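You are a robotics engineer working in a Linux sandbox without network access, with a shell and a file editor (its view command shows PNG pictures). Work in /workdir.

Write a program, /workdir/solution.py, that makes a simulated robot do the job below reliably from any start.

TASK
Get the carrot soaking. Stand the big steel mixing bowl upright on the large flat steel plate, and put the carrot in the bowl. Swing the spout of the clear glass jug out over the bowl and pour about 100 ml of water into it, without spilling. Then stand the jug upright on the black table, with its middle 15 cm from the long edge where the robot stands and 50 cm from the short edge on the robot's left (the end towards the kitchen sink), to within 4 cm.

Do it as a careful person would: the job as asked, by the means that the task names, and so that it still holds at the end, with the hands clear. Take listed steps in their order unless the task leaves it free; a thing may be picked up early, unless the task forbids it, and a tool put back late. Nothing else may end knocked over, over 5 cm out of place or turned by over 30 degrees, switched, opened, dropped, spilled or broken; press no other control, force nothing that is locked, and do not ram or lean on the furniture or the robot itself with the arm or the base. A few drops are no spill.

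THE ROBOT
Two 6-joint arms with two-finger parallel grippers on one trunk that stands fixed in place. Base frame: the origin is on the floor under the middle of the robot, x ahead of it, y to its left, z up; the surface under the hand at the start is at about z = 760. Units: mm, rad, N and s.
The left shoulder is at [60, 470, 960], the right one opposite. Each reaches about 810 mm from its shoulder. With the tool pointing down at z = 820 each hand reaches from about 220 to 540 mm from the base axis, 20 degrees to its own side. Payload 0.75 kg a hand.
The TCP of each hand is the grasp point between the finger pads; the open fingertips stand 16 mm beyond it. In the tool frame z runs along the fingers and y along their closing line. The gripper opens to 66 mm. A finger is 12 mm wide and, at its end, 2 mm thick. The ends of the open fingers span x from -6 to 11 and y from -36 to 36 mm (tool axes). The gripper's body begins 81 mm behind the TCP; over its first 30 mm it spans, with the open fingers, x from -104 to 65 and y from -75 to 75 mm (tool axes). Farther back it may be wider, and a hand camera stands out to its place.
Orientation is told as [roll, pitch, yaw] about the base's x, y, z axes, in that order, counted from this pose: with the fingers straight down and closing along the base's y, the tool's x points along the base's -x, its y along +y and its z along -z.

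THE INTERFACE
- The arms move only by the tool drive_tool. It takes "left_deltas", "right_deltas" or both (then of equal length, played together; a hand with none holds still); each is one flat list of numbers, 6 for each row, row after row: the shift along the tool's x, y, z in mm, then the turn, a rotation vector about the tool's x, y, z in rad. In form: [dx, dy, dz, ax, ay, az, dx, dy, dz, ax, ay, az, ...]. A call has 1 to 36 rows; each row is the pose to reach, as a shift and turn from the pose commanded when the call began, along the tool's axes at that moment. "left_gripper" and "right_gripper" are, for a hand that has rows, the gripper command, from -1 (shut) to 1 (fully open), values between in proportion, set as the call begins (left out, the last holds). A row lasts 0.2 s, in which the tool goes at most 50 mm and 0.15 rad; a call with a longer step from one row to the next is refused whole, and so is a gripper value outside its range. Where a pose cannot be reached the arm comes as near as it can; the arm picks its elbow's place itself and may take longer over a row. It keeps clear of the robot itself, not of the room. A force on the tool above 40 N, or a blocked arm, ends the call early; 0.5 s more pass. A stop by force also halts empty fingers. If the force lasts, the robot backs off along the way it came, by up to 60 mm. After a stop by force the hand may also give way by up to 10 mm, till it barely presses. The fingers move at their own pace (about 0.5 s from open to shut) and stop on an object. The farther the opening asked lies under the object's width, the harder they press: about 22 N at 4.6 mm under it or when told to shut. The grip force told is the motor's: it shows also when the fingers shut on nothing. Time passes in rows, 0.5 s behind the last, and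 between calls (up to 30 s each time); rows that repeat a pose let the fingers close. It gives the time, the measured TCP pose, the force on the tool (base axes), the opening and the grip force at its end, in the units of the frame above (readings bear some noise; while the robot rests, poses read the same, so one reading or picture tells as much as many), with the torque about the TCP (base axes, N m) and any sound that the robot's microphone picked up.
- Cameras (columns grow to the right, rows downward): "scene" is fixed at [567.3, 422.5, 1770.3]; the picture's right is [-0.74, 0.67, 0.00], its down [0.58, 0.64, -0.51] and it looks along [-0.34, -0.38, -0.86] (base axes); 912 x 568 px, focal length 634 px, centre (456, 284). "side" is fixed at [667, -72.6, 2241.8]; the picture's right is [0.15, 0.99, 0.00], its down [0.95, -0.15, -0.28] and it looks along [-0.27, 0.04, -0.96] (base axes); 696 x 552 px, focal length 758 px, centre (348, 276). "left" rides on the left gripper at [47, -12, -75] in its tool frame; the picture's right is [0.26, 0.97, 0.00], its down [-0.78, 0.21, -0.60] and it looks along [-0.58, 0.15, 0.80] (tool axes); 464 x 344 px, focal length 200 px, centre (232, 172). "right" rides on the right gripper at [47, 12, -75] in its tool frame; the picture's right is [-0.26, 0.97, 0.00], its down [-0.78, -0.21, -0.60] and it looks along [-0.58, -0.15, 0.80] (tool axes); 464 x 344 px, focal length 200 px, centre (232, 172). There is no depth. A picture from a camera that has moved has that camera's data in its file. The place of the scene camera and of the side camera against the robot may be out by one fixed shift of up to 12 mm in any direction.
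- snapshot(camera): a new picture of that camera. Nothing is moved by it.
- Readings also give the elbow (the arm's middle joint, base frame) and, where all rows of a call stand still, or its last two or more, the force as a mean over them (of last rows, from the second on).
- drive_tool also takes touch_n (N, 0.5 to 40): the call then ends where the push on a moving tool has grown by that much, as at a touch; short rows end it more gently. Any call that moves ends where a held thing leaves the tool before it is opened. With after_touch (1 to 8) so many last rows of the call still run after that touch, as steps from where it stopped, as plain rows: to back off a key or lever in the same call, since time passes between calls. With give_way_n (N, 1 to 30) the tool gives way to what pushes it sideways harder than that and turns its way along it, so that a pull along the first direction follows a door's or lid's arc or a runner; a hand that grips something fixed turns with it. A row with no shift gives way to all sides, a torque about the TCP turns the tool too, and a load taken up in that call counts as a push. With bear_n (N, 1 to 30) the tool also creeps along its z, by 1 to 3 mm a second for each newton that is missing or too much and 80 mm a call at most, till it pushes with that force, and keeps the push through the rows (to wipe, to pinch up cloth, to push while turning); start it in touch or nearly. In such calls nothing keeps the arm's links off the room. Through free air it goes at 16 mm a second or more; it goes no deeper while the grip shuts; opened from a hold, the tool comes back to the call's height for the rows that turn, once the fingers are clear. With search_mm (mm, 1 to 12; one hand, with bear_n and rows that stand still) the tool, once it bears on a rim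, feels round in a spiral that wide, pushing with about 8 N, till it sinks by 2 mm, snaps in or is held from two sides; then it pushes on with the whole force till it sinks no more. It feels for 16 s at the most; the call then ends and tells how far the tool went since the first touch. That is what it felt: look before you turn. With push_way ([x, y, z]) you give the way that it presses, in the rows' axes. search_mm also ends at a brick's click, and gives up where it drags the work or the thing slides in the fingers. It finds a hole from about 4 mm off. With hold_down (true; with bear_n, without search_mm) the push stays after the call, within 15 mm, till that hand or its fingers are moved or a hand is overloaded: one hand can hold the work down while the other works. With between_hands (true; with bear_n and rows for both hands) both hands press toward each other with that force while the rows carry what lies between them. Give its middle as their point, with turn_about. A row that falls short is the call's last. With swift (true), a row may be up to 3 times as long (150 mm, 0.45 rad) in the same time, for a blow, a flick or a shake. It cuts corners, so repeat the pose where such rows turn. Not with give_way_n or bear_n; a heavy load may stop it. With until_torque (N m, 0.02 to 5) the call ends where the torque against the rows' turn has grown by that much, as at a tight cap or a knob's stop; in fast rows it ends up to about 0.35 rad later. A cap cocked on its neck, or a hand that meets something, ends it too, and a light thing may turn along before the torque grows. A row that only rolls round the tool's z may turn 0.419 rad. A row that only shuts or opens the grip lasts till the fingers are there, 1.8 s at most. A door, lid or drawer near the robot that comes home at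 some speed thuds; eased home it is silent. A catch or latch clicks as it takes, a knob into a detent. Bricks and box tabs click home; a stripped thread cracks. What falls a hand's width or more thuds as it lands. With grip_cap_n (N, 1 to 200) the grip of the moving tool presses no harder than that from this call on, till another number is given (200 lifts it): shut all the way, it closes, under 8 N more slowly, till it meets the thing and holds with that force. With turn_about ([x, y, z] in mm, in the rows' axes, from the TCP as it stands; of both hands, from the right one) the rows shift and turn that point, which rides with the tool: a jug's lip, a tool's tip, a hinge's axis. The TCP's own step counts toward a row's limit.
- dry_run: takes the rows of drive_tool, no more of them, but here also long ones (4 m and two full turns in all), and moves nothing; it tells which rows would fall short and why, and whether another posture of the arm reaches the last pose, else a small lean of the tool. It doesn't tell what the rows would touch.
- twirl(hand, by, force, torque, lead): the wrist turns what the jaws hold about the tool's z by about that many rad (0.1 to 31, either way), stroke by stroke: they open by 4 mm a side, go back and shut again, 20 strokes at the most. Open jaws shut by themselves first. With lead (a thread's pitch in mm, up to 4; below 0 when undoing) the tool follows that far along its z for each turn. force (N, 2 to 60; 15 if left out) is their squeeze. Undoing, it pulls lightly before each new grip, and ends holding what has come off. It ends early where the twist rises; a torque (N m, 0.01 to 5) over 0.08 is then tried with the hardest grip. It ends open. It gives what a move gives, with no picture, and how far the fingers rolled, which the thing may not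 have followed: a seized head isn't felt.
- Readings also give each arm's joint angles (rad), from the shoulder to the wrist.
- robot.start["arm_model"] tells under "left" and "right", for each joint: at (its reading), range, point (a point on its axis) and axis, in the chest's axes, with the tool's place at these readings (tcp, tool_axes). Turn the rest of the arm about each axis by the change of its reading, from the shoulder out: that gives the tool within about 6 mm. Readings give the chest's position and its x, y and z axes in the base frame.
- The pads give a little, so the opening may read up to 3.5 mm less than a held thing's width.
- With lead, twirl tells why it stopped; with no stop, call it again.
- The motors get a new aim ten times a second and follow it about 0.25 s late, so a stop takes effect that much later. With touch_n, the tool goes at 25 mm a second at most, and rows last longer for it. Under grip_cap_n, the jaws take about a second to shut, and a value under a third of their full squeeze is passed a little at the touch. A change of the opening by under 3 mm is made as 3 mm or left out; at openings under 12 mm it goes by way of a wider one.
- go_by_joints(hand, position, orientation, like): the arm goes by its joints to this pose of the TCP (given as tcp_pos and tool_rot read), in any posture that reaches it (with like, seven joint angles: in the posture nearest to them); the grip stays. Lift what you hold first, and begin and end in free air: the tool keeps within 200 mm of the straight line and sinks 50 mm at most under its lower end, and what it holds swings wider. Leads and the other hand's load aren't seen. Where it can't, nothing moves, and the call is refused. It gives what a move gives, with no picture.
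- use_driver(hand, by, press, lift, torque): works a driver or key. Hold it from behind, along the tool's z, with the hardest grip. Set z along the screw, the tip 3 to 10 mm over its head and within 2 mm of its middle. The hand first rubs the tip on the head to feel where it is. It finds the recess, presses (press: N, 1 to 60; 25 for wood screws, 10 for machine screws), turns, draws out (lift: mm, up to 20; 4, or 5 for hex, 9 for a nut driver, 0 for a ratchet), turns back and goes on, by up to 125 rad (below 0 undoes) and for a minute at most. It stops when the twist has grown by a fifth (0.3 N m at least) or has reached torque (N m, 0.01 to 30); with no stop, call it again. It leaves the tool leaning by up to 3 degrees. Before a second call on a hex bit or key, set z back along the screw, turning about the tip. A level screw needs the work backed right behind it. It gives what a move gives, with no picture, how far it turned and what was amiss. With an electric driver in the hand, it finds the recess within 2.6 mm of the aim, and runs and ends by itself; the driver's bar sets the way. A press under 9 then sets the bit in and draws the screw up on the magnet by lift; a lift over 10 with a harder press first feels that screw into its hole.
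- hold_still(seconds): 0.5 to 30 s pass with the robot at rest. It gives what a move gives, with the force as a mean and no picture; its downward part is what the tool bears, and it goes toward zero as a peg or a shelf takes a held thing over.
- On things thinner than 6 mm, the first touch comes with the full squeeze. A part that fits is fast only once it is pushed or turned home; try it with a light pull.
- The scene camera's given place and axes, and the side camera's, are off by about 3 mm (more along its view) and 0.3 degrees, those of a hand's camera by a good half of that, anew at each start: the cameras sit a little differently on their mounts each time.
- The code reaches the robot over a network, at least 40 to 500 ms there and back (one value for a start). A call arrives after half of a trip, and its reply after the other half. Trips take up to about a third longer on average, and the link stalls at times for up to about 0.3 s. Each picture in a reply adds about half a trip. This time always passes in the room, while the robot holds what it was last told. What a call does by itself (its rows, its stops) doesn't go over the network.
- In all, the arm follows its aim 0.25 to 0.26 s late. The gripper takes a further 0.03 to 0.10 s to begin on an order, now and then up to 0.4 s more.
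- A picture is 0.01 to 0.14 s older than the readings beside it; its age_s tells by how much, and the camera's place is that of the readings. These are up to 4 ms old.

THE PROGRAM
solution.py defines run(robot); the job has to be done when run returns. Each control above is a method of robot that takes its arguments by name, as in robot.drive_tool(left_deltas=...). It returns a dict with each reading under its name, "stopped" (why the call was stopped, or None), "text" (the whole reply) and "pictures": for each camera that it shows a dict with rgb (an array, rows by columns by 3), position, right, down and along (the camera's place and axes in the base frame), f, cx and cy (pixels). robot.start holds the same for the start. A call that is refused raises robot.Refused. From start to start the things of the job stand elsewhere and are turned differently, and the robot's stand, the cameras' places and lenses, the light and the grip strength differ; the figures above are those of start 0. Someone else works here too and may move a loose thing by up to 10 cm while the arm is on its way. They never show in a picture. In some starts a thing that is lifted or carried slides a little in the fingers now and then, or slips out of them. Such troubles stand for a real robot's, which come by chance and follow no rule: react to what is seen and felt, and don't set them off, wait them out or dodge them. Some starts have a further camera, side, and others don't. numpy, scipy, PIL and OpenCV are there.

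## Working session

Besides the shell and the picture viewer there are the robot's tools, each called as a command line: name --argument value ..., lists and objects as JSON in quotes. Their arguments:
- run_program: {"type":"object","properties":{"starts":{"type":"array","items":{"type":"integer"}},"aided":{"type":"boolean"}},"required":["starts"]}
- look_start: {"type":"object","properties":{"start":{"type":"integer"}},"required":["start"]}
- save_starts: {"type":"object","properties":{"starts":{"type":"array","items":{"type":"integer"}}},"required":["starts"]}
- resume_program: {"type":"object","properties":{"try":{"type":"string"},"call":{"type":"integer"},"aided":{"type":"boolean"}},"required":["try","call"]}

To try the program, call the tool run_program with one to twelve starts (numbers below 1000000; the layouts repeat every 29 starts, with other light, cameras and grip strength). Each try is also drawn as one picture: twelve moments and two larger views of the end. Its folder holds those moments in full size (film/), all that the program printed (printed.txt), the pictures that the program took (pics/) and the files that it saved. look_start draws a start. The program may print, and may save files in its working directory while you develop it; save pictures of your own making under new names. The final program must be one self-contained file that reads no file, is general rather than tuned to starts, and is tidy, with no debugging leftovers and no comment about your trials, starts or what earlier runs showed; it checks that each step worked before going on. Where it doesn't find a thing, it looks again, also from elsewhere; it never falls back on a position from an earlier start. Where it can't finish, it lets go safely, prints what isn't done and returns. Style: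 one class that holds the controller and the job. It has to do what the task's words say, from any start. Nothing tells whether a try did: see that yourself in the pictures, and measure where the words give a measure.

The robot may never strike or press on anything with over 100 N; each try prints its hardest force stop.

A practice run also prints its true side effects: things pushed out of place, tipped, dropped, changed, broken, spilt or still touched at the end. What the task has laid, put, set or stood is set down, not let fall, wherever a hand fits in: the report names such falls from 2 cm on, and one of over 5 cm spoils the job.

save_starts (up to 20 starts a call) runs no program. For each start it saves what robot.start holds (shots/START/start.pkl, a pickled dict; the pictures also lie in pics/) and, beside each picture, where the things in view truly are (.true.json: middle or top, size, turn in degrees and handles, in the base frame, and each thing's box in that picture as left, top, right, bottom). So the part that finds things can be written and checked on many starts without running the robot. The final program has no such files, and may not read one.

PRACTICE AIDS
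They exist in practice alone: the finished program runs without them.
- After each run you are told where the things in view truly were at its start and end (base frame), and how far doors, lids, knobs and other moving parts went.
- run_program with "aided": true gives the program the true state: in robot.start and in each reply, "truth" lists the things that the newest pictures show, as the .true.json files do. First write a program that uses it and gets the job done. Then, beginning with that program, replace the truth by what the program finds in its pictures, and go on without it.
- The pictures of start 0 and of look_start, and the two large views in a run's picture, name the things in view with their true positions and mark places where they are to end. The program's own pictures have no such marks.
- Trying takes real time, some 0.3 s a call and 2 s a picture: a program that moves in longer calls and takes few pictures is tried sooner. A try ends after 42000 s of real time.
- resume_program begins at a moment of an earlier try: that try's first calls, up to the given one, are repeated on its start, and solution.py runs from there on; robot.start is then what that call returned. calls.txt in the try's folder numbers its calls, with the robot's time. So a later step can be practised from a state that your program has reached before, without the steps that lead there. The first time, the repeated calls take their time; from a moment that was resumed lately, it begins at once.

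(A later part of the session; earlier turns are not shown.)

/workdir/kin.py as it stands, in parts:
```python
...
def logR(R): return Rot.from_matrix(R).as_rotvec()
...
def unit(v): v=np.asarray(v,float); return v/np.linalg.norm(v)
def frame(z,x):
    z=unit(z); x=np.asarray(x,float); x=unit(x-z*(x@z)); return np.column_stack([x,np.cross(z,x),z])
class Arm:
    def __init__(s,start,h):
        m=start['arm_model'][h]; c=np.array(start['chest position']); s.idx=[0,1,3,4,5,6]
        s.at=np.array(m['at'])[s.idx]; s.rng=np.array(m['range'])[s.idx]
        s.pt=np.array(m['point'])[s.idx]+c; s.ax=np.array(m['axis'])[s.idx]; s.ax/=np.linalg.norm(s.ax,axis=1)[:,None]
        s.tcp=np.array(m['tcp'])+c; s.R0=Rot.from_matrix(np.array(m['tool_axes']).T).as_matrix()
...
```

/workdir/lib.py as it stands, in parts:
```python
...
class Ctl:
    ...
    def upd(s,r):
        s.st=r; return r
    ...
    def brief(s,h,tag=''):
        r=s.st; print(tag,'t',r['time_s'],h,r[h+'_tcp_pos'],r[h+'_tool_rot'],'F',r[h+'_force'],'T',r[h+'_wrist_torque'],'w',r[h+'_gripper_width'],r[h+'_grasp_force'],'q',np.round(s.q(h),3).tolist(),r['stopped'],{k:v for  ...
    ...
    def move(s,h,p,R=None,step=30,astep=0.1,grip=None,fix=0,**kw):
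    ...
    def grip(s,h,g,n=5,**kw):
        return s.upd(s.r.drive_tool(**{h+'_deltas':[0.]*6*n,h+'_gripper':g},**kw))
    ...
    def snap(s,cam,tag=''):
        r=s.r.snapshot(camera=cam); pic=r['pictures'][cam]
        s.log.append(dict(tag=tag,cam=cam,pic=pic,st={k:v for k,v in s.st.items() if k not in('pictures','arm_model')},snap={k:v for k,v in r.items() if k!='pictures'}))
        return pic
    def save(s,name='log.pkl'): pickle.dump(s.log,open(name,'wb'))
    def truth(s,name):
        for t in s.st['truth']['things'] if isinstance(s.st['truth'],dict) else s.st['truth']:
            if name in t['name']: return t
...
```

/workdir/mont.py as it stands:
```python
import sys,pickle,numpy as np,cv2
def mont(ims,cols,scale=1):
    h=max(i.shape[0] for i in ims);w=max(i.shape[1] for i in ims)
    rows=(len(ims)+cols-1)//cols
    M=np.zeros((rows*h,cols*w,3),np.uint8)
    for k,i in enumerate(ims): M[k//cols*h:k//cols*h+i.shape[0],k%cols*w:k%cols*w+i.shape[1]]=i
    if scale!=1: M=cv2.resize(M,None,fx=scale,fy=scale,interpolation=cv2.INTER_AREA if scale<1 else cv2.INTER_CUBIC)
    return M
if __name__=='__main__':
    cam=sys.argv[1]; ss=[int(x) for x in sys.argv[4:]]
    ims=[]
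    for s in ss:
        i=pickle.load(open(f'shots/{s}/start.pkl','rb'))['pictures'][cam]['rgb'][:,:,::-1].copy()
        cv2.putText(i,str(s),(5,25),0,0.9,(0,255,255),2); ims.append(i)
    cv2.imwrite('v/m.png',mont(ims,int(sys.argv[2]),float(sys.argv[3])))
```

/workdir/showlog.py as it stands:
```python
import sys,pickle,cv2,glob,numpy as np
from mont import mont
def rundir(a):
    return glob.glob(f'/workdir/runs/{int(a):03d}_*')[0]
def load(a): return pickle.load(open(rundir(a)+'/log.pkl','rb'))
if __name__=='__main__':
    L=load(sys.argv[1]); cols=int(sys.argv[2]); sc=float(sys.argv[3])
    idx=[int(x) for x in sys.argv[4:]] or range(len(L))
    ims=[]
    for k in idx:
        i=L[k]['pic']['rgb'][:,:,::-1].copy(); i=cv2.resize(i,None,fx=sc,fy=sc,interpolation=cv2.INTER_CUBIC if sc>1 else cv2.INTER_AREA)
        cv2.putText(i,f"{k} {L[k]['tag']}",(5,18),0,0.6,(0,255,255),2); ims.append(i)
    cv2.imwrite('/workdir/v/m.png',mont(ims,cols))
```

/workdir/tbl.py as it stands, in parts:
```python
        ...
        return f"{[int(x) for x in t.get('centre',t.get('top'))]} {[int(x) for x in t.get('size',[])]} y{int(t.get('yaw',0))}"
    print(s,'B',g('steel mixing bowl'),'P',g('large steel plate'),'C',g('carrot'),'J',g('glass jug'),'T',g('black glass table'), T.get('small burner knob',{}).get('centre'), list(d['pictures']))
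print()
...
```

View /workdir/v/m.png

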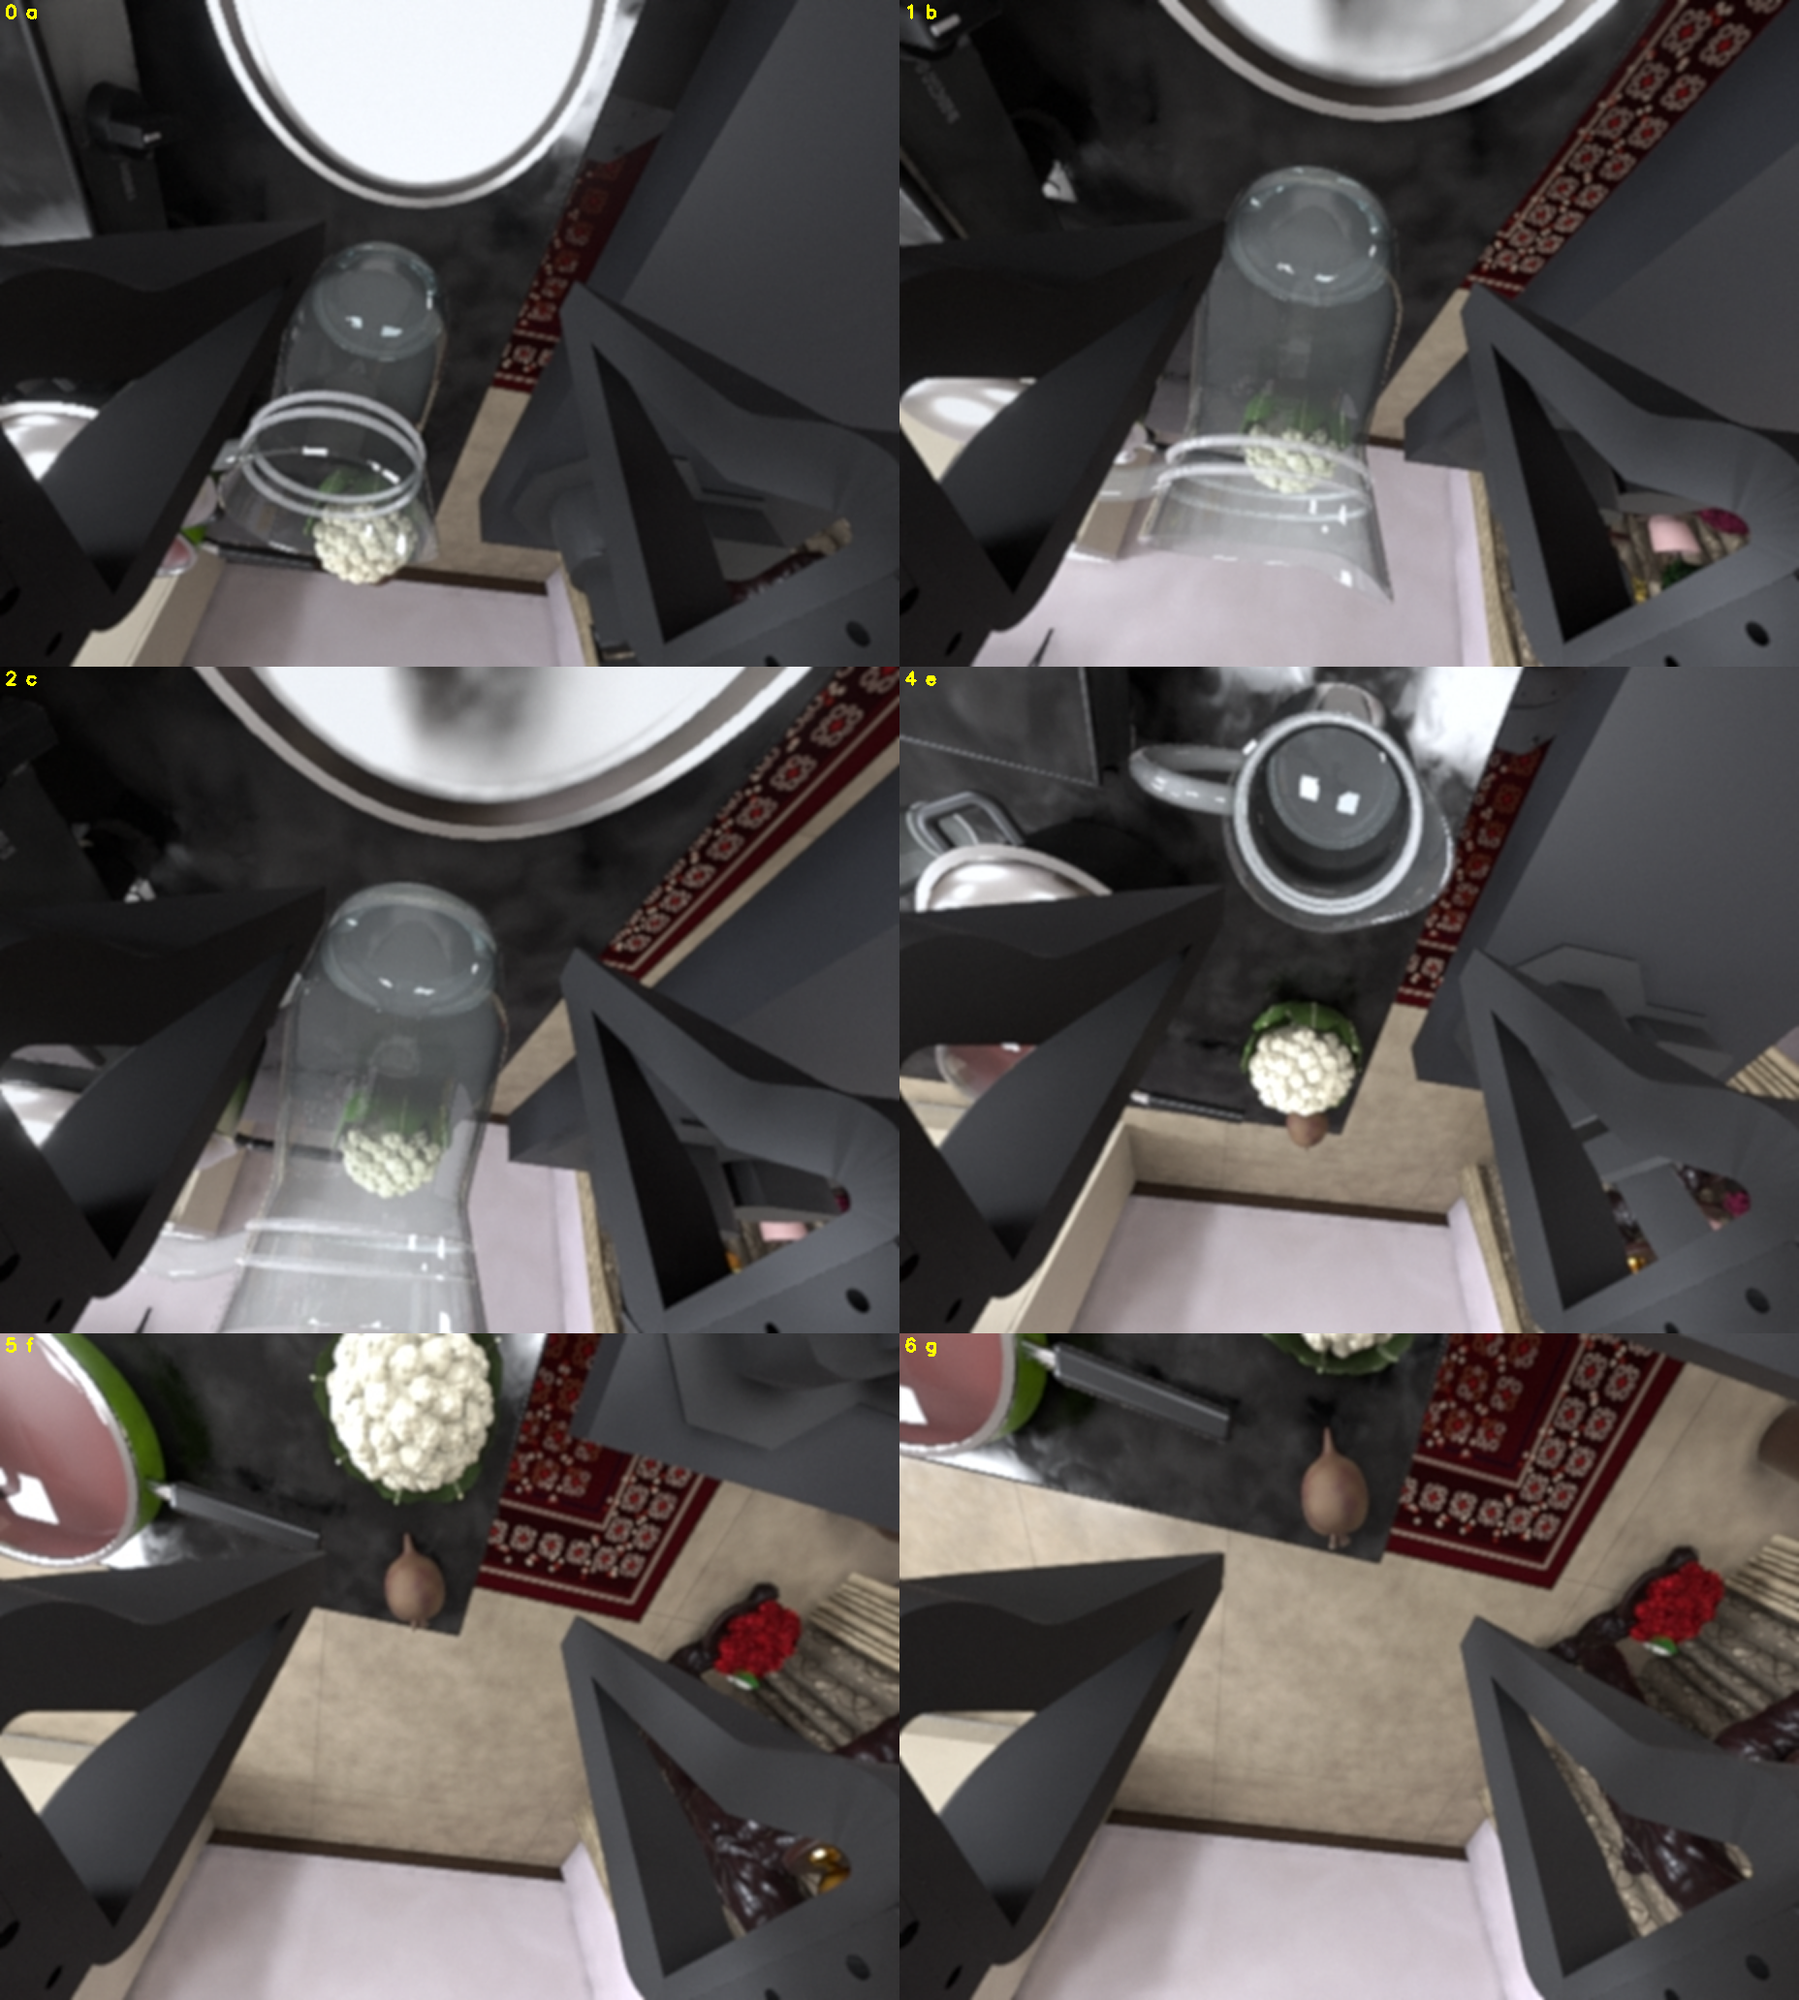

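```bash
cd /workdir; cat > vis.py <<'E'
import numpy as np,cv2,pickle,json,glob
def proj(pic,P):
    d=np.asarray(P,float)-pic['position']; z=d@pic['along']
    return np.stack([pic['cx']+pic['f']*(d@pic['right'])/z,pic['cy']+pic['f']*(d@pic['down'])/z],-1)
def ray(pic,uv):
    uv=np.asarray(uv,float)
    return pic['along']+((uv[...,0:1]-pic['cx'])*pic['right']+(uv[...,1:2]-pic['cy'])*pic['down'])/pic['f']
def onz(pic,uv,z):
    r=ray(pic,uv); return pic['position']+r*((z-pic['position'][2])/r[...,2:3])
def shot(s):
    d=pickle.load(open(f'/workdir/shots/{s}/start.pkl','rb')); T={}
    for f in glob.glob(f'/workdir/shots/{s}/pics/*.true.json'):
        for t in json.load(open(f))['things']: T[t['name']]=t
    return d,T
def planeview(pic,o,ex,ey,xr,yr,res=1.):
    X,Y=np.meshgrid(np.arange(xr[0],xr[1],res),np.arange(yr[1],yr[0],-res))
    uv=proj(pic,np.asarray(o)+X[...,None]*np.asarray(ex)+Y[...,None]*np.asarray(ey)).astype(np.float32)-0.5
    return cv2.remap(pic['rgb'],uv[...,0],uv[...,1],cv2.INTER_CUBIC)
E
cat > t1.py <<'E'
from vis import *; from mont import mont
res=[]
for s in range(40):
    d,T=shot(s); J=T['glass jug']; a=np.radians(J['yaw']); ex=np.array([np.cos(a),np.sin(a),0]); n=np.array([-ex[1],ex[0],0])
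    p=d['pictures']['scene']; v=np.array(J['centre'])-p['position']; res.append((abs(v@n)/np.linalg.norm(v),s))
res.sort(reverse=True); print(res[:8]); ims=[]
for _,s in res[:6]:
    d,T=shot(s); J=T['glass jug']; a=np.radians(J['yaw']); ex=np.array([np.cos(a),np.sin(a),0])
    o=np.array(J['centre']); o[2]=760
    im=planeview(d['pictures']['scene'],o,ex,[0,0,1],(-110,110),(-50,280),1/2.7)[:,:,::-1].copy()
    for x in range(-100,101,20): cv2.line(im,(int((x+110)*2.7),0),(int((x+110)*2.7),10),(0,255,255)); cv2.putText(im,str(x),(int((x+110)*2.7)-12,24),0,0.4,(0,255,255))
    for z in range(0,261,20): cv2.line(im,(0,int((280-z)*2.7)),(10,int((280-z)*2.7)),(0,255,255)); cv2.putText(im,str(z),(12,int((280-z)*2.7)+4),0,0.4,(0,255,255))
    cv2.putText(im,str(s),(500,60),0,0.8,(0,255,255)); ims.append(im)
cv2.imwrite('v/m.png',mont(ims,3))
E
python3 t1.py
```

```text
[(np.float64(0.7193288526803034), 3), (np.float64(0.7140341953470413), 1), (np.float64(0.6574303173607969), 33), (np.float64(0.6405524408533652), 4), (np.float64(0.6398386025390396), 28), (np.float64(0.6325112259893058), 30), (np.float64(0.6153299905201802), 22), (np.float64(0.5215415228127228), 26)]
```

View /workdir/v/m.png

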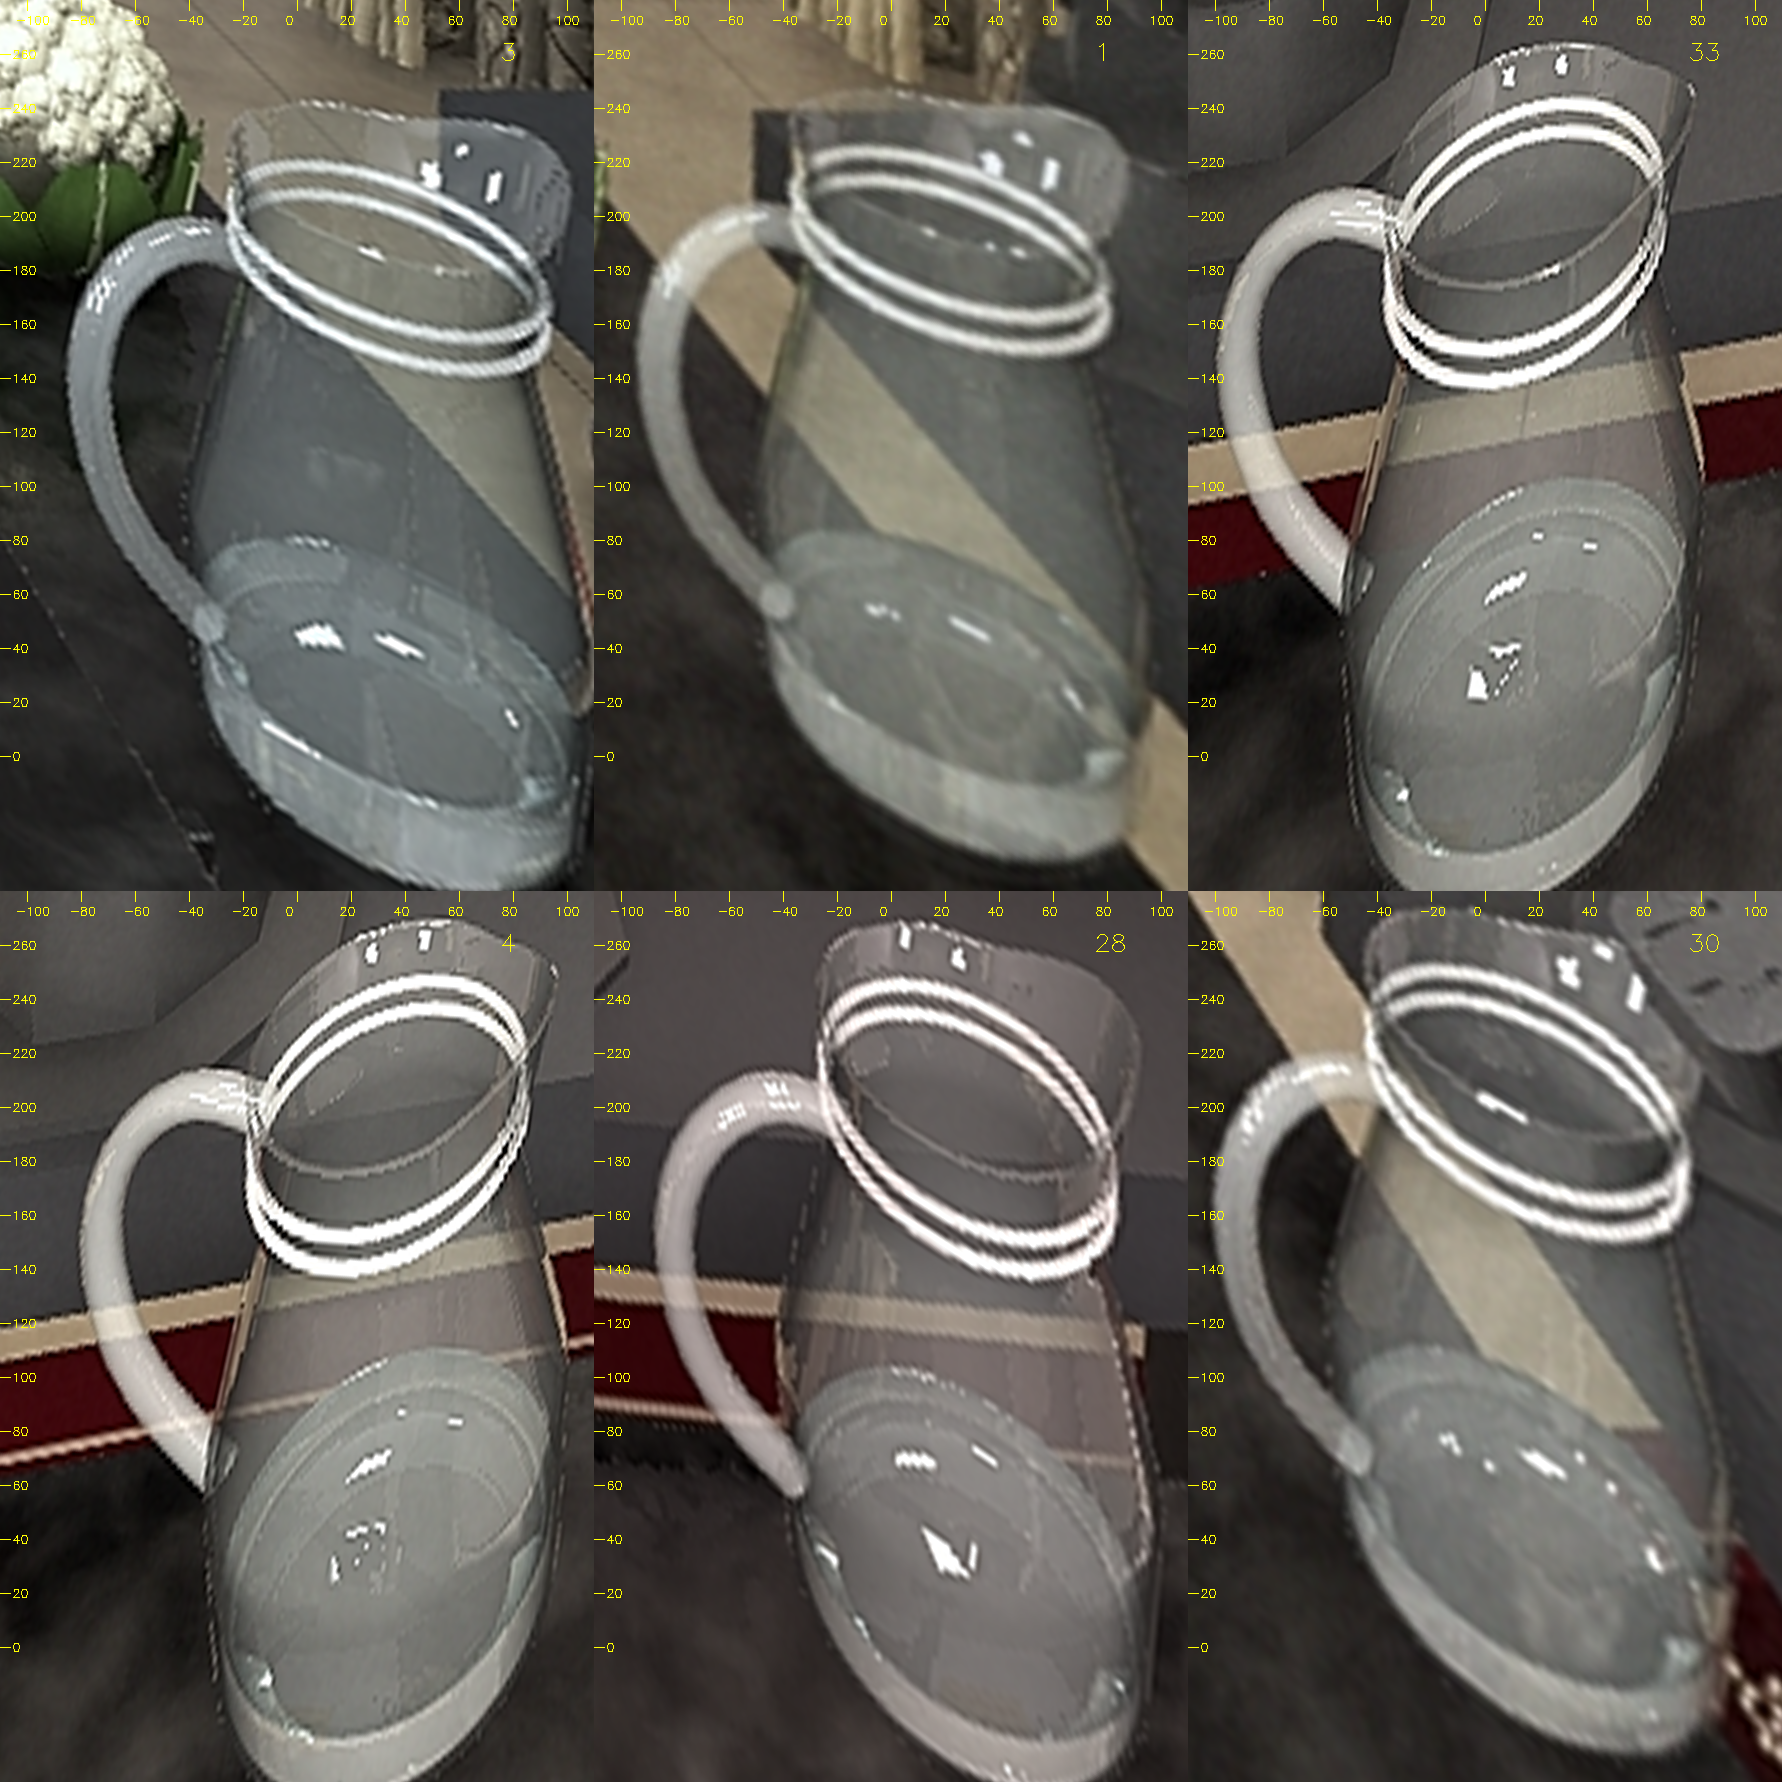

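```bash
cd /workdir; cat >> lib.py <<'E'
def jugframe(t):
    a=np.radians(t['yaw']); ex=np.array([np.cos(a),np.sin(a),0]); o=np.array(t['centre'])+27.5*ex; o[2]=760
    return o,ex
def tr(c,name):
    t=c.truth(name); return None if t is None else {k:v for k,v in t.items() if k not in ('name','size')}
E
cat > solution.py <<'E'
import sys,os; sys.path.insert(0,'/workdir')
from lib import *
Z=np.array([0,0,1.])
def run(robot):
    c=Ctl(robot); h='left'
    o,ex=jugframe(c.truth('jug'))
    G=o-107*ex+152*Z
    R=frame(-Z,ex if ex[0]<0.5 else -ex)
    c.move(h,[G[0],G[1],1100],R,fix=1); c.brief(h); c.snap(h,'above')
    c.move(h,G+70*Z,R,fix=2); c.brief(h); c.snap(h,'pre')
    c.move(h,G,R,step=10,fix=2); c.brief(h); c.snap(h,'at'); print(tr(c,'jug'))
    c.grip(h,-1); c.brief(h,'shut'); c.snap(h,'shut'); print(tr(c,'jug'));c.snap('scene')
    for dz in (15,30,45,60,80):
        c.move(h,G+dz*Z,R,step=5); c.brief(h,dz); print(tr(c,'jug'))
    c.snap('scene');c.snap(h)
    c.upd(robot.hold_still(seconds=5)); c.brief(h,'hold'); print(tr(c,'jug'))
    c.upd(robot.hold_still(seconds=10)); c.brief(h,'hold'); print(tr(c,'jug'))
    c.snap('scene');
    c.save()
E
```

```text
(no output)
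```

run_program --starts '[1]' --aided true

```text
start 1: the program ran to its end; ended at 38 s after 24 calls; force stops 0; side effects: jug tipped; jug is still touched; picture: runs/004_start1/film.png
truly, at the start (base frame, mm): steel mixing bowl middle [360.0, -200.0, 822.0], turned 90.0 degrees; large steel plate middle [331.0, 76.0, 772.0], turned 4.0 degrees; carrot middle [334.0, -441.0, 776.0], turned -91.0 degrees; glass jug middle [297.0, 310.0, 873.0], turned 179.0 degrees; black glass table top [350.0, -100.0, 760.0], turned 90.0 degrees; big burner knob middle [510.0, -197.0, 843.0], turned to 0.0 degrees (shut 0.0, open 160.0); small burner knob middle [510.0, 163.0, 843.0], turned to 0.0 degrees (shut 0.0, open 160.0); banana leaf middle [659.0, -197.0, 950.0], its own corners [[721.0, -299.0, 954.0], [702.0, -86.0, 955.0], [598.0, -95.0, 959.0], [616.0, -308.0, 958.0]], 100% lying open; white plate middle [685.0, -197.0, 944.0], turned 90.0 degrees
truly, at the end (base frame, mm): steel mixing bowl middle [360.0, -200.0, 822.0], turned 90.0 degrees; large steel plate middle [331.0, 76.0, 772.0], turned 4.0 degrees; carrot middle [334.0, -441.0, 776.0], turned -91.0 degrees; glass jug middle [362.0, 318.0, 898.0], turned 173.0 degrees; black glass table top [350.0, -100.0, 760.0], turned 90.0 degrees; small burner knob middle [510.0, 163.0, 843.0], turned to 0.0 degrees (shut 0.0, open 160.0); idli pot lid middle [578.0, 470.0, 909.0], turned 90.0 degrees; idli pot middle [578.0, 470.0, 821.0], turned 118.0 degrees; big burner knob middle [510.0, -197.0, 843.0], turned to 0.0 degrees (shut 0.0, open 160.0); cauliflower middle [330.0, 615.0, 826.0], turned 90.0 degrees; banana leaf middle [659.0, -197.0, 950.0], its own corners [[721.0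, -299.0, 954.0], [702.0, -86.0, 955.0], [598.0, -95.0, 959.0], [616.0, -308.0, 958.0]], 100% lying open; tall glass middle [730.0, 428.0, 844.0], turned 90.0 degrees; white plate middle [685.0, -197.0, 944.0], turned 90.0 degrees
truly, parts that move: big burner knob turns from 0 (shut) to 160 (open) degrees: 0 at the start, 0 to 0 on the way, 0 at the end; small burner knob turns from 0 (shut) to 160 (open) degrees: 0 at the start, 0 to 0 on the way, 0 at the end
{}
 t 6.8 left [375.0, 308.7, 978.4] [0.007, 0.009, -0.012] F [-11.2, 6.9, -4.0] T [-0.17, -0.32, -0.05] w 66.0 0.0 q [0.475, 0.024, 1.817, -0.003, 1.311, 0.461] None {}
 t 10.8 left [376.0, 307.3, 909.7] [-0.002, 0.002, -0.017] F [5.2, -4.8, 3.0] T [0.25, 0.41, 0.09] w 66.0 0.0 q [0.475, 0.108, 1.958, 0.002, 1.079, 0.456] None {}
{'centre': [297.0, 310.0, 873.0], 'yaw': 179.0, 'tilt': 0, 'foot_top_z': [760.0, 986.0]}
shut t 13.1 left [376.0, 307.7, 909.6] [-0.005, 0.004, -0.017] F [2.4, -2.1, 1.5] T [0.02, 0.22, 0.02] w 13.9 33.2 q [0.471, 0.108, 1.958, 0.007, 1.079, 0.449] None {}
{'centre': [297.0, 311.0, 873.0], 'yaw': -180.0, 'tilt': 0, 'foot_top_z': [760.0, 986.0]}
15 t 15.0 left [371.2, 310.7, 913.3] [0.009, 0.036, -0.011] F [-4.8, 0.9, -13.5] T [-0.44, -0.52, 0.19] w 14.3 33.1 q [0.469, 0.106, 1.946, 0.009, 1.126, 0.454] None {}
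{'centre': [293.0, 313.0, 875.0], 'yaw': -179.0, 'tilt': 1, 'foot_top_z': [759.0, 990.0]}
30 t 16.9 left [375.0, 310.1, 937.8] [0.016, 0.016, -0.023] F [0.8, -0.8, -14.6] T [-0.39, -0.14, 0.07] w 13.9 33.0 q [0.475, 0.075, 1.899, -0.007, 1.19, 0.452] None {}
{'centre': [303.0, 319.0, 885.0], 'yaw': 178.0, 'tilt': 12, 'foot_top_z': [754.0, 1017.0]}
45 t 18.3 left [376.4, 307.9, 955.2] [0.004, 0.0, -0.025] F [-2.9, -0.7, -17.3] T [-0.15, -0.43, 0.04] w 13.9 33.3 q [0.475, 0.047, 1.871, -0.003, 1.227, 0.45] None {}
{'centre': [313.0, 318.0, 891.0], 'yaw': 177.0, 'tilt': 22, 'foot_top_z': [750.0, 1032.0]}
60 t 19.8 left [377.1, 308.8, 972.9] [0.002, 0.0, -0.021] F [-1.6, -1.0, -17.2] T [-0.21, -0.49, -0.01] w 13.9 32.9 q [0.471, 0.028, 1.831, -0.002, 1.283, 0.45] None {}
{'centre': [330.0, 318.0, 893.0], 'yaw': 177.0, 'tilt': 37, 'foot_top_z': [746.0, 1040.0]}
80 t 21.2 left [375.8, 309.4, 987.1] [0.005, 0.009, -0.017] F [1.7, -0.5, -22.3] T [-0.3, -0.45, -0.01] w 13.9 32.9 q [0.471, 0.019, 1.794, -0.002, 1.339, 0.454] None {}
{'centre': [360.0, 319.0, 893.0], 'yaw': 173.0, 'tilt': 60, 'foot_top_z': [756.0, 1030.0]}
hold t 27.4 left [376.8, 308.7, 990.1] [0.002, 0.002, -0.017] F [4.8, -2.5, -17.4] T [-0.23, -0.31, -0.04] w 13.9 33.1 q [0.471, 0.016, 1.789, 0.0, 1.34, 0.454] None {}
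{'centre': [361.0, 318.0, 896.0], 'yaw': 173.0, 'tilt': 60, 'foot_top_z': [759.0, 1033.0]}
hold t 38.0 left [377.2, 308.6, 992.6] [-0.002, -0.003, -0.017] F [6.9, -3.4, -14.0] T [-0.18, -0.18, 0.01] w 13.9 32.5 q [0.471, 0.01, 1.785, 0.0, 1.342, 0.454] None {}
{'centre': [362.0, 318.0, 898.0], 'yaw': 173.0, 'tilt': 60, 'foot_top_z': [762.0, 1035.0]}
```

```bash
cd /workdir; python3 showlog.py 4 3 1.3 1 2 3 6; cp v/m.png v/m1.png;  python3 showlog.py 4 2 1 4 7
```

```text
(no output)
```

View /workdir/v/m1.png

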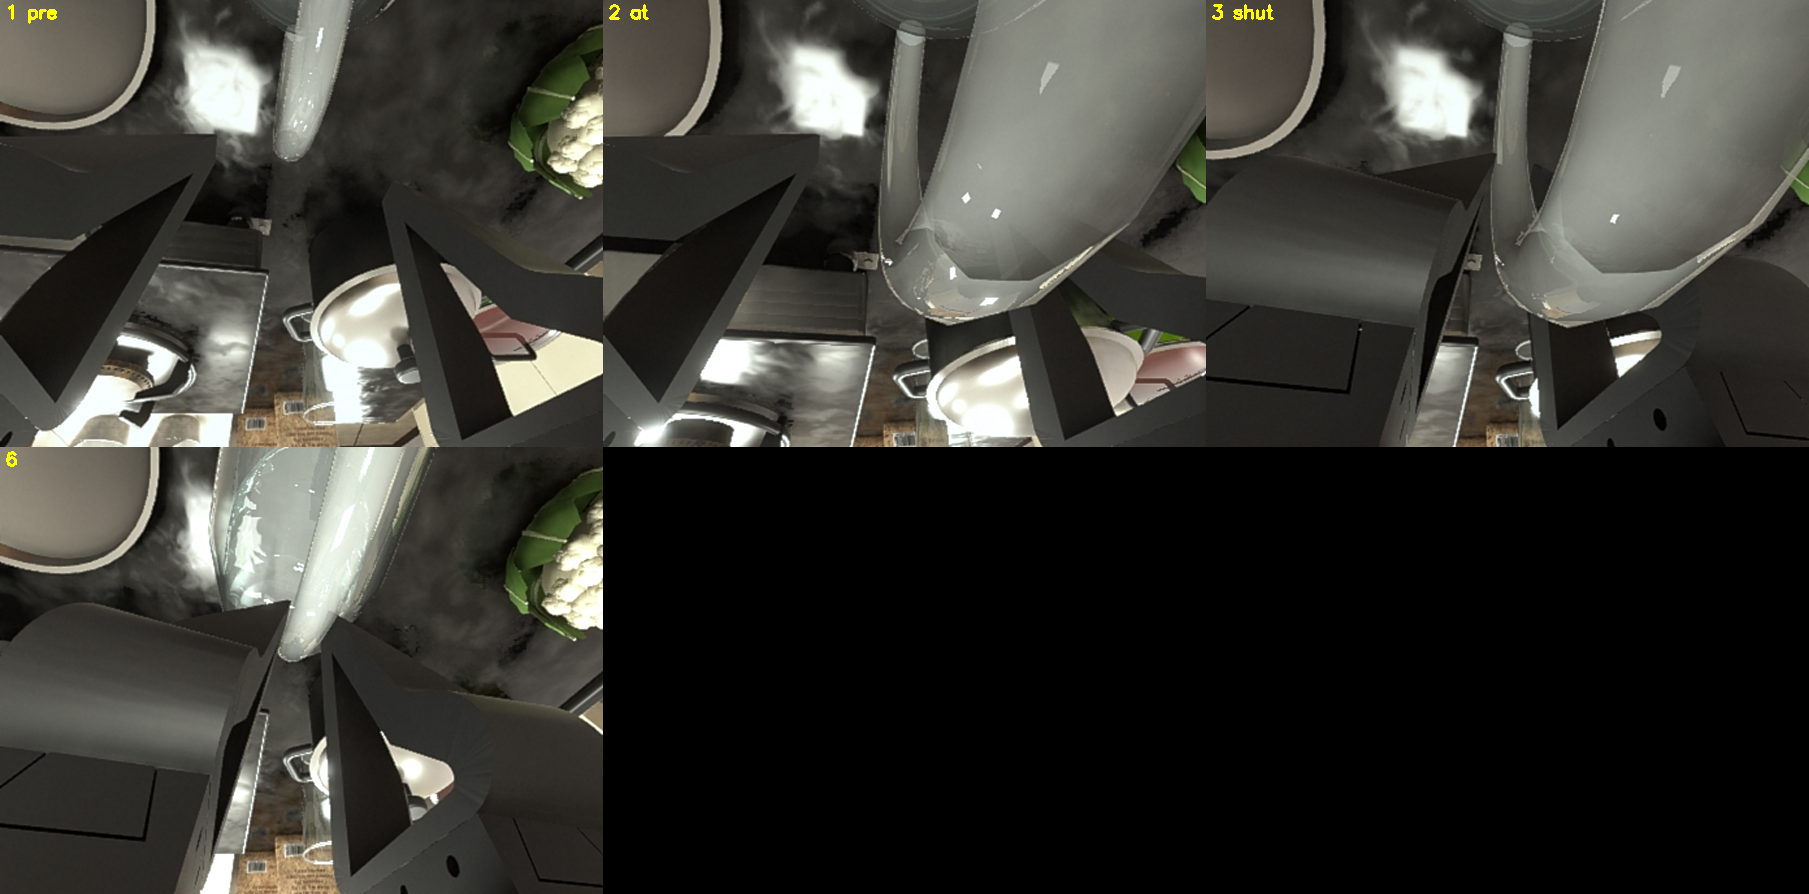

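View /workdir/v/m.png

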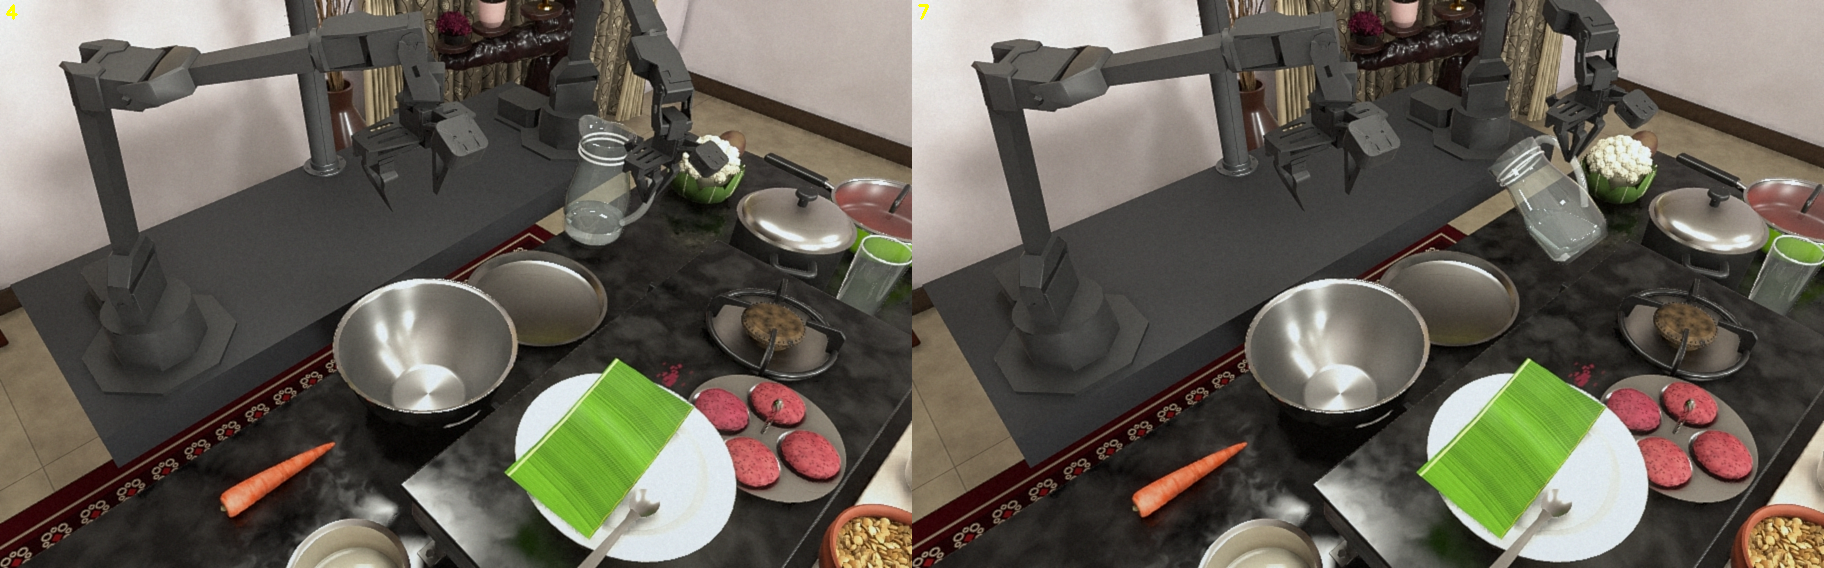

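```bash
cd /workdir; cat > fit.py <<'E'
import numpy as np,cv2
from scipy.ndimage import map_coordinates
from vis import *; from kin import *
def gray(pic,s=0.7):
    k=('g',s)
    if k not in pic: pic[k]=cv2.GaussianBlur(pic['rgb'].astype(np.float32).mean(2),(0,0),s)
    return pic[k]
OFF=0.5
def samp(img,uv):
    return map_coordinates(img,[uv[...,1]-OFF,uv[...,0]-OFF],order=1,mode='nearest')
def inside(pic,uv,m=2):
    h,w=pic['rgb'].shape[:2]; return (uv[...,0]>m)&(uv[...,0]<w-m)&(uv[...,1]>m)&(uv[...,1]<h-m)
def circle(r,z,n=72):
    a=np.arange(n)*2*np.pi/n
    return np.c_[r*np.cos(a),r*np.sin(a),np.full(n,z)],np.c_[-np.sin(a),np.cos(a),0*a]
def normals(pic,P,T):
    uv=proj(pic,P); t=proj(pic,P+T)-uv; t/=np.linalg.norm(t,axis=-1,keepdims=True)+1e-9
    return uv,np.stack([t[...,1],-t[...,0]],-1)
def ridge_score(pic,P,T,w):
    uv,n=normals(pic,P,T); g=gray(pic); d=np.maximum(w*pic['f']/((P-pic['position'])@pic['along']),1.6)[...,None]
    v=samp(g,uv)-np.maximum(samp(g,uv+n*d),samp(g,uv-n*d))
    return np.tanh(v/25)*inside(pic,uv)
E
cat > t2.py <<'E'
from fit import *
from scipy.optimize import minimize
out=[]
for s in range(0,29):
    d,T=shot(s); J=T['glass jug']; a=np.radians(J['yaw']); ex=np.array([np.cos(a),np.sin(a),0]); o=np.array(J['centre'])+27.5*ex; o[2]=760
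    pics=[d['pictures'][c] for c in('scene','side')]
    def sc(p,pic):
        t=0
        for r,z in((p[3],p[2]+186),(p[4],p[2]+186+p[5])):
            P,Tn=circle(r,z); t+=ridge_score(pic,P+o+[p[0],p[1],0],Tn,4.5).mean()
        return t/2
    row=[]
    for pic in pics:
        best=max(((sc([x,y,0,47,48,11],pic),x,y) for x in range(-20,21,2) for y in range(-20,21,2)))
        def f(p):
            t=0
            for r,z in((p[2],186),(p[3],186+p[4])):
                P,Tn=circle(r,z,144); t+=samp(gray(pic),proj(pic,P+o+[p[0],p[1],0])).mean()
            return -t
        r=minimize(f,[best[1],best[2],47,48,11],method='Nelder-Mead',options=dict(initial_simplex=np.array([best[1],best[2],47,48,11])+np.vstack([np.zeros(5),np.eye(5)])))
        row+=[best[0],*r.x]
        v=unit(o+[0,0,190]-pic['position']); out.append([best[0],*r.x,v[0]/v[2],v[1]/v[2],ex[0],ex[1],pic is pics[0]])
    print(s,np.round(row,1))
out=np.array(out); out=out[out[:,0]>0.4]; print(np.median(out[out[:,-1]==1],0))
A=np.r_[np.c_[out[:,6],out[:,8]],np.c_[out[:,7],out[:,9]]]; b=np.r_[out[:,1],out[:,2]]; print(np.linalg.lstsq(A,b)[0])
E
python3 t2.py
```

```text
0 [ 0.6  6.   1.4 47.7 47.7 -0.   0.6 -3.6 -1.7 47.9 47.9 -0.1]
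1 [ 0.8  9.5 -3.  46.9 47.1 10.7  0.7 -1.9  1.7 47.8 47.8 -0. ]
2 [ 0.6 -2.5 -6.8 47.6 47.7 10.4  0.9 -0.7 -6.9 47.6 47.6 -0. ]
3 [  0.8   3.8 -12.4  47.5  47.6  10.9   0.9   0.3   0.2  47.8  47.8  -0. ]
4 [ 0.7 -4.8 -6.1 48.1 48.1 11.1  0.4  0.1 -3.9 48.  48.5  8.1]
5 [ 0.5  7.  -7.6 47.6 48.   5.   0.8  0.9 -6.7 47.8 47.8  0. ]
6 [ 0.5 -2.3 -0.2 47.6 47.9 10.2  0.6 -4.2 -1.9 47.9 47.9  0. ]
7 [ 0.5  4.6  4.4 47.8 48.  11.   0.8 -0.4 -0.4 47.8 47.8  0. ]
8 [ 0.7 -0.3 -3.7 47.7 47.9 10.8  0.7  0.2 -4.1 47.6 47.6  0. ]
9 [ 0.5 -0.7 -7.6 48.1 48.2 10.4  0.8  6.  -6.5 48.  48.  -0. ]
10 [ 0.5  3.1 -7.4 47.8 47.8  0.   0.7  3.  -0.7 48.1 48.1 -0. ]
11 [ 0.8  1.1 -6.9 47.6 47.8 10.8  1.   0.1 -4.1 47.6 47.6  0. ]
12 [ 0.7 -8.   7.2 48.  48.3 10.7  0.5  2.2 -2.1 47.5 47.9  6.4]
13 [ 0.6  1.7 -2.5 47.9 47.9  0.   0.7  4.7 -7.2 48.  48.  -0. ]
14 [ 0.5  0.1 -1.9 47.4 48.   7.8  0.5 -0.5 -1.9 47.7 47.7 -0. ]
15 [ 0.6 -1.2  0.  47.5 47.5  0.   0.7 -2.   3.8 48.2 48.2 -0. ]
16 [ 0.6  2.3 -0.1 47.9 47.9 -0.   0.7 -2.9 -2.1 48.2 48.2 -0. ]
17 [ 0.7  4.8  1.3 47.7 47.8 10.9  0.7  2.6 -0.4 48.  48.  -0. ]
18 [ 0.7  7.2 -5.6 47.5 47.7 10.9  0.6  1.  -4.2 47.9 47.9 -0. ]
19 [ 0.6  3.3  8.8 47.9 48.  10.7  0.8 -1.1  3.1 47.9 47.9  0.1]
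20 [ 0.6 13.  -3.4 47.4 47.6 10.8  0.9  7.7 -0.6 47.7 47.7  0. ]
21 [ 0.6 -2.1 -4.9 47.7 47.8 10.7  0.6 -2.4 -4.6 48.1 48.1  0. ]
22 [ 0.7  2.1  3.8 47.7 47.5 11.   0.8 -2.5 -1.2 48.1 48.1  0. ]
23 [  0.5   0.8 -10.7  47.9  48.4   7.9   0.7   4.5  -2.5  48.   48.   -0. ]
24 [ 0.7 -1.6 -5.  47.3 47.5 10.9  0.5 -5.   4.2 47.7 47.9  8.3]
25 [ 0.6  9.  -0.2 47.3 47.5  8.4  0.7  6.1  5.1 47.8 47.8 -0. ]
26 [  0.8 -11.2  -9.2  48.   48.   11.1   0.6  -0.6 -11.5  47.7  47.7   0. ]
27 [ 0.4 -1.2 -4.9 47.6 47.6  7.9  0.6 -5.7 -1.1 48.  48.   0. ]
28 [ 0.7 -4.2 -0.8 47.8 47.9 10.9  0.6  2.9 -1.7 47.8 47.8  0. ]
[ 5.86062700e-01  1.39848803e+00 -3.21934510e+00  4.76733838e+01
  4.78480710e+01  1.07053843e+01  6.67660917e-01  3.60253152e-02
 -1.00000000e+00 -1.22464680e-16  1.00000000e+00]
[ 1.64709352 -1.17298626]
```

```bash
cd /workdir; cat >> fit.py <<'E'
RP,RT=[np.vstack(x) for x in zip(circle(47.7,186.5),circle(47.8,197.3))]
from scipy.interpolate import CubicSpline
HANDLE=np.array([(-52,197),(-70,199),(-89,190),(-103,172),(-109,150),(-107,125),(-99,100),(-84,77),(-64,58)],float)
def handle_pts(n=40,H=None):
    H=HANDLE if H is None else H
    cs=CubicSpline(np.linspace(0,1,len(H)),H); u=np.linspace(0,1,n); p=cs(u); t=cs(u,1); t/=np.linalg.norm(t,axis=1)[:,None]
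    return np.c_[p[:,0],0*u,p[:,1]],np.c_[t[:,0],0*u,t[:,1]]
def draw(pic,sets,sc=2):
    im=cv2.resize(pic['rgb'][:,:,::-1].copy(),None,fx=sc,fy=sc,interpolation=cv2.INTER_CUBIC)
    for P,col in sets:
        P=P[(P-pic['position'])@pic['along']>5]
        for u,v in proj(pic,P): 
            if abs(u)<5000 and abs(v)<5000: cv2.circle(im,(int((u+0.5-OFF)*sc*16-8),int((v+0.5-OFF)*sc*16-8)),16,col,-1,cv2.LINE_AA,4)
    return im
def ring_fit(pic,o,R,span=30,sig_t=20,sig_r=0.06):
    """jug pose from rings: coarse shift, then 5 dof"""
    c=o+R@[0,0,192]; P0=RP-[0,0,192]
    v=unit(c-pic['position']); e1=unit(np.cross(v,[1,0.3,0])); e2=np.cross(v,e1)
    g=np.arange(-span,span+1,2.); S=np.array([a*e1+b*e2+k*v for a in g for b in g for k in(-12,-6,0,6,12)])
    sc=ridge_score(pic,(P0[::3]@R.T+c)[None]+S[:,None],RT[::3]@R.T,4.5).mean(1)
    c=c+S[np.argmax(sc)]
    from scipy.optimize import minimize
    def f(p):
        Rn=rv([p[3]/50,p[4]/50,0])@R; P=P0@Rn.T+c+p[:3]
        uv,n=normals(pic,P,RT@Rn.T); gg=gray(pic,1.0); d=np.maximum(4.5*pic['f']/((P-pic['position'])@pic['along']),1.6)[...,None]
        v=samp(gg,uv)-0.5*(samp(gg,uv+n*d)+samp(gg,uv-n*d))
        return -(np.tanh(v/80)*inside(pic,uv)).mean()
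    best=None
    for a in [(0,0),(3,0),(-3,0),(0,3),(0,-3)]:
        p0=np.array([0,0,0,*a],float)
        r=minimize(f,p0,method='Nelder-Mead',options=dict(initial_simplex=p0+np.vstack([np.zeros(5),2*np.eye(5)]),xatol=0.03,fatol=1e-4))
        if best is None or r.fun<best.fun: best=r
    p=best.x; Rn=rv([p[3]/50,p[4]/50,0])@R
    return c+p[:3]-Rn@[0,0,192],Rn,-best.fun
E
cat > t3.py <<'E'
from fit import *; from showlog import load; from mont import mont
L=load(3); ims=[]
o=np.array([359.6,285,760]); R=Rz(np.pi)
for k in (0,1,3,4):
    pic=L[k]['pic']; o2,R2,s=ring_fit(pic,o,R)
    print(k,np.round(o2+R2@[0,0,192]-o-[0,0,192],1),np.round(np.degrees(logR(R2@R.T)),1),round(s,2))
    H=handle_pts()[0]
    ims.append(draw(pic,[(RP@R.T+o,(0,0,255)),(RP@R2.T+o2,(0,255,0)),(H@R2.T+o2,(0,255,0)),(circle(125,24)[0]+[370,70,760],(0,0,255))]))
cv2.imwrite('v/m.png',mont(ims,2))
E
python3 t3.py
```

```text
0 [-5.7 -5.1  3.8] [-2.4 -0.3  0. ] 0.62
1 [-5.1  1.3  1.2] [-1.2 -0.7  0. ] 0.35
3 [-3.5 -6.5  4.5] [-2.3 -0.6  0. ] 0.63
4 [ 0.5 -4.3  4.9] [-0.3 -1.3  0. ] 0.75
```

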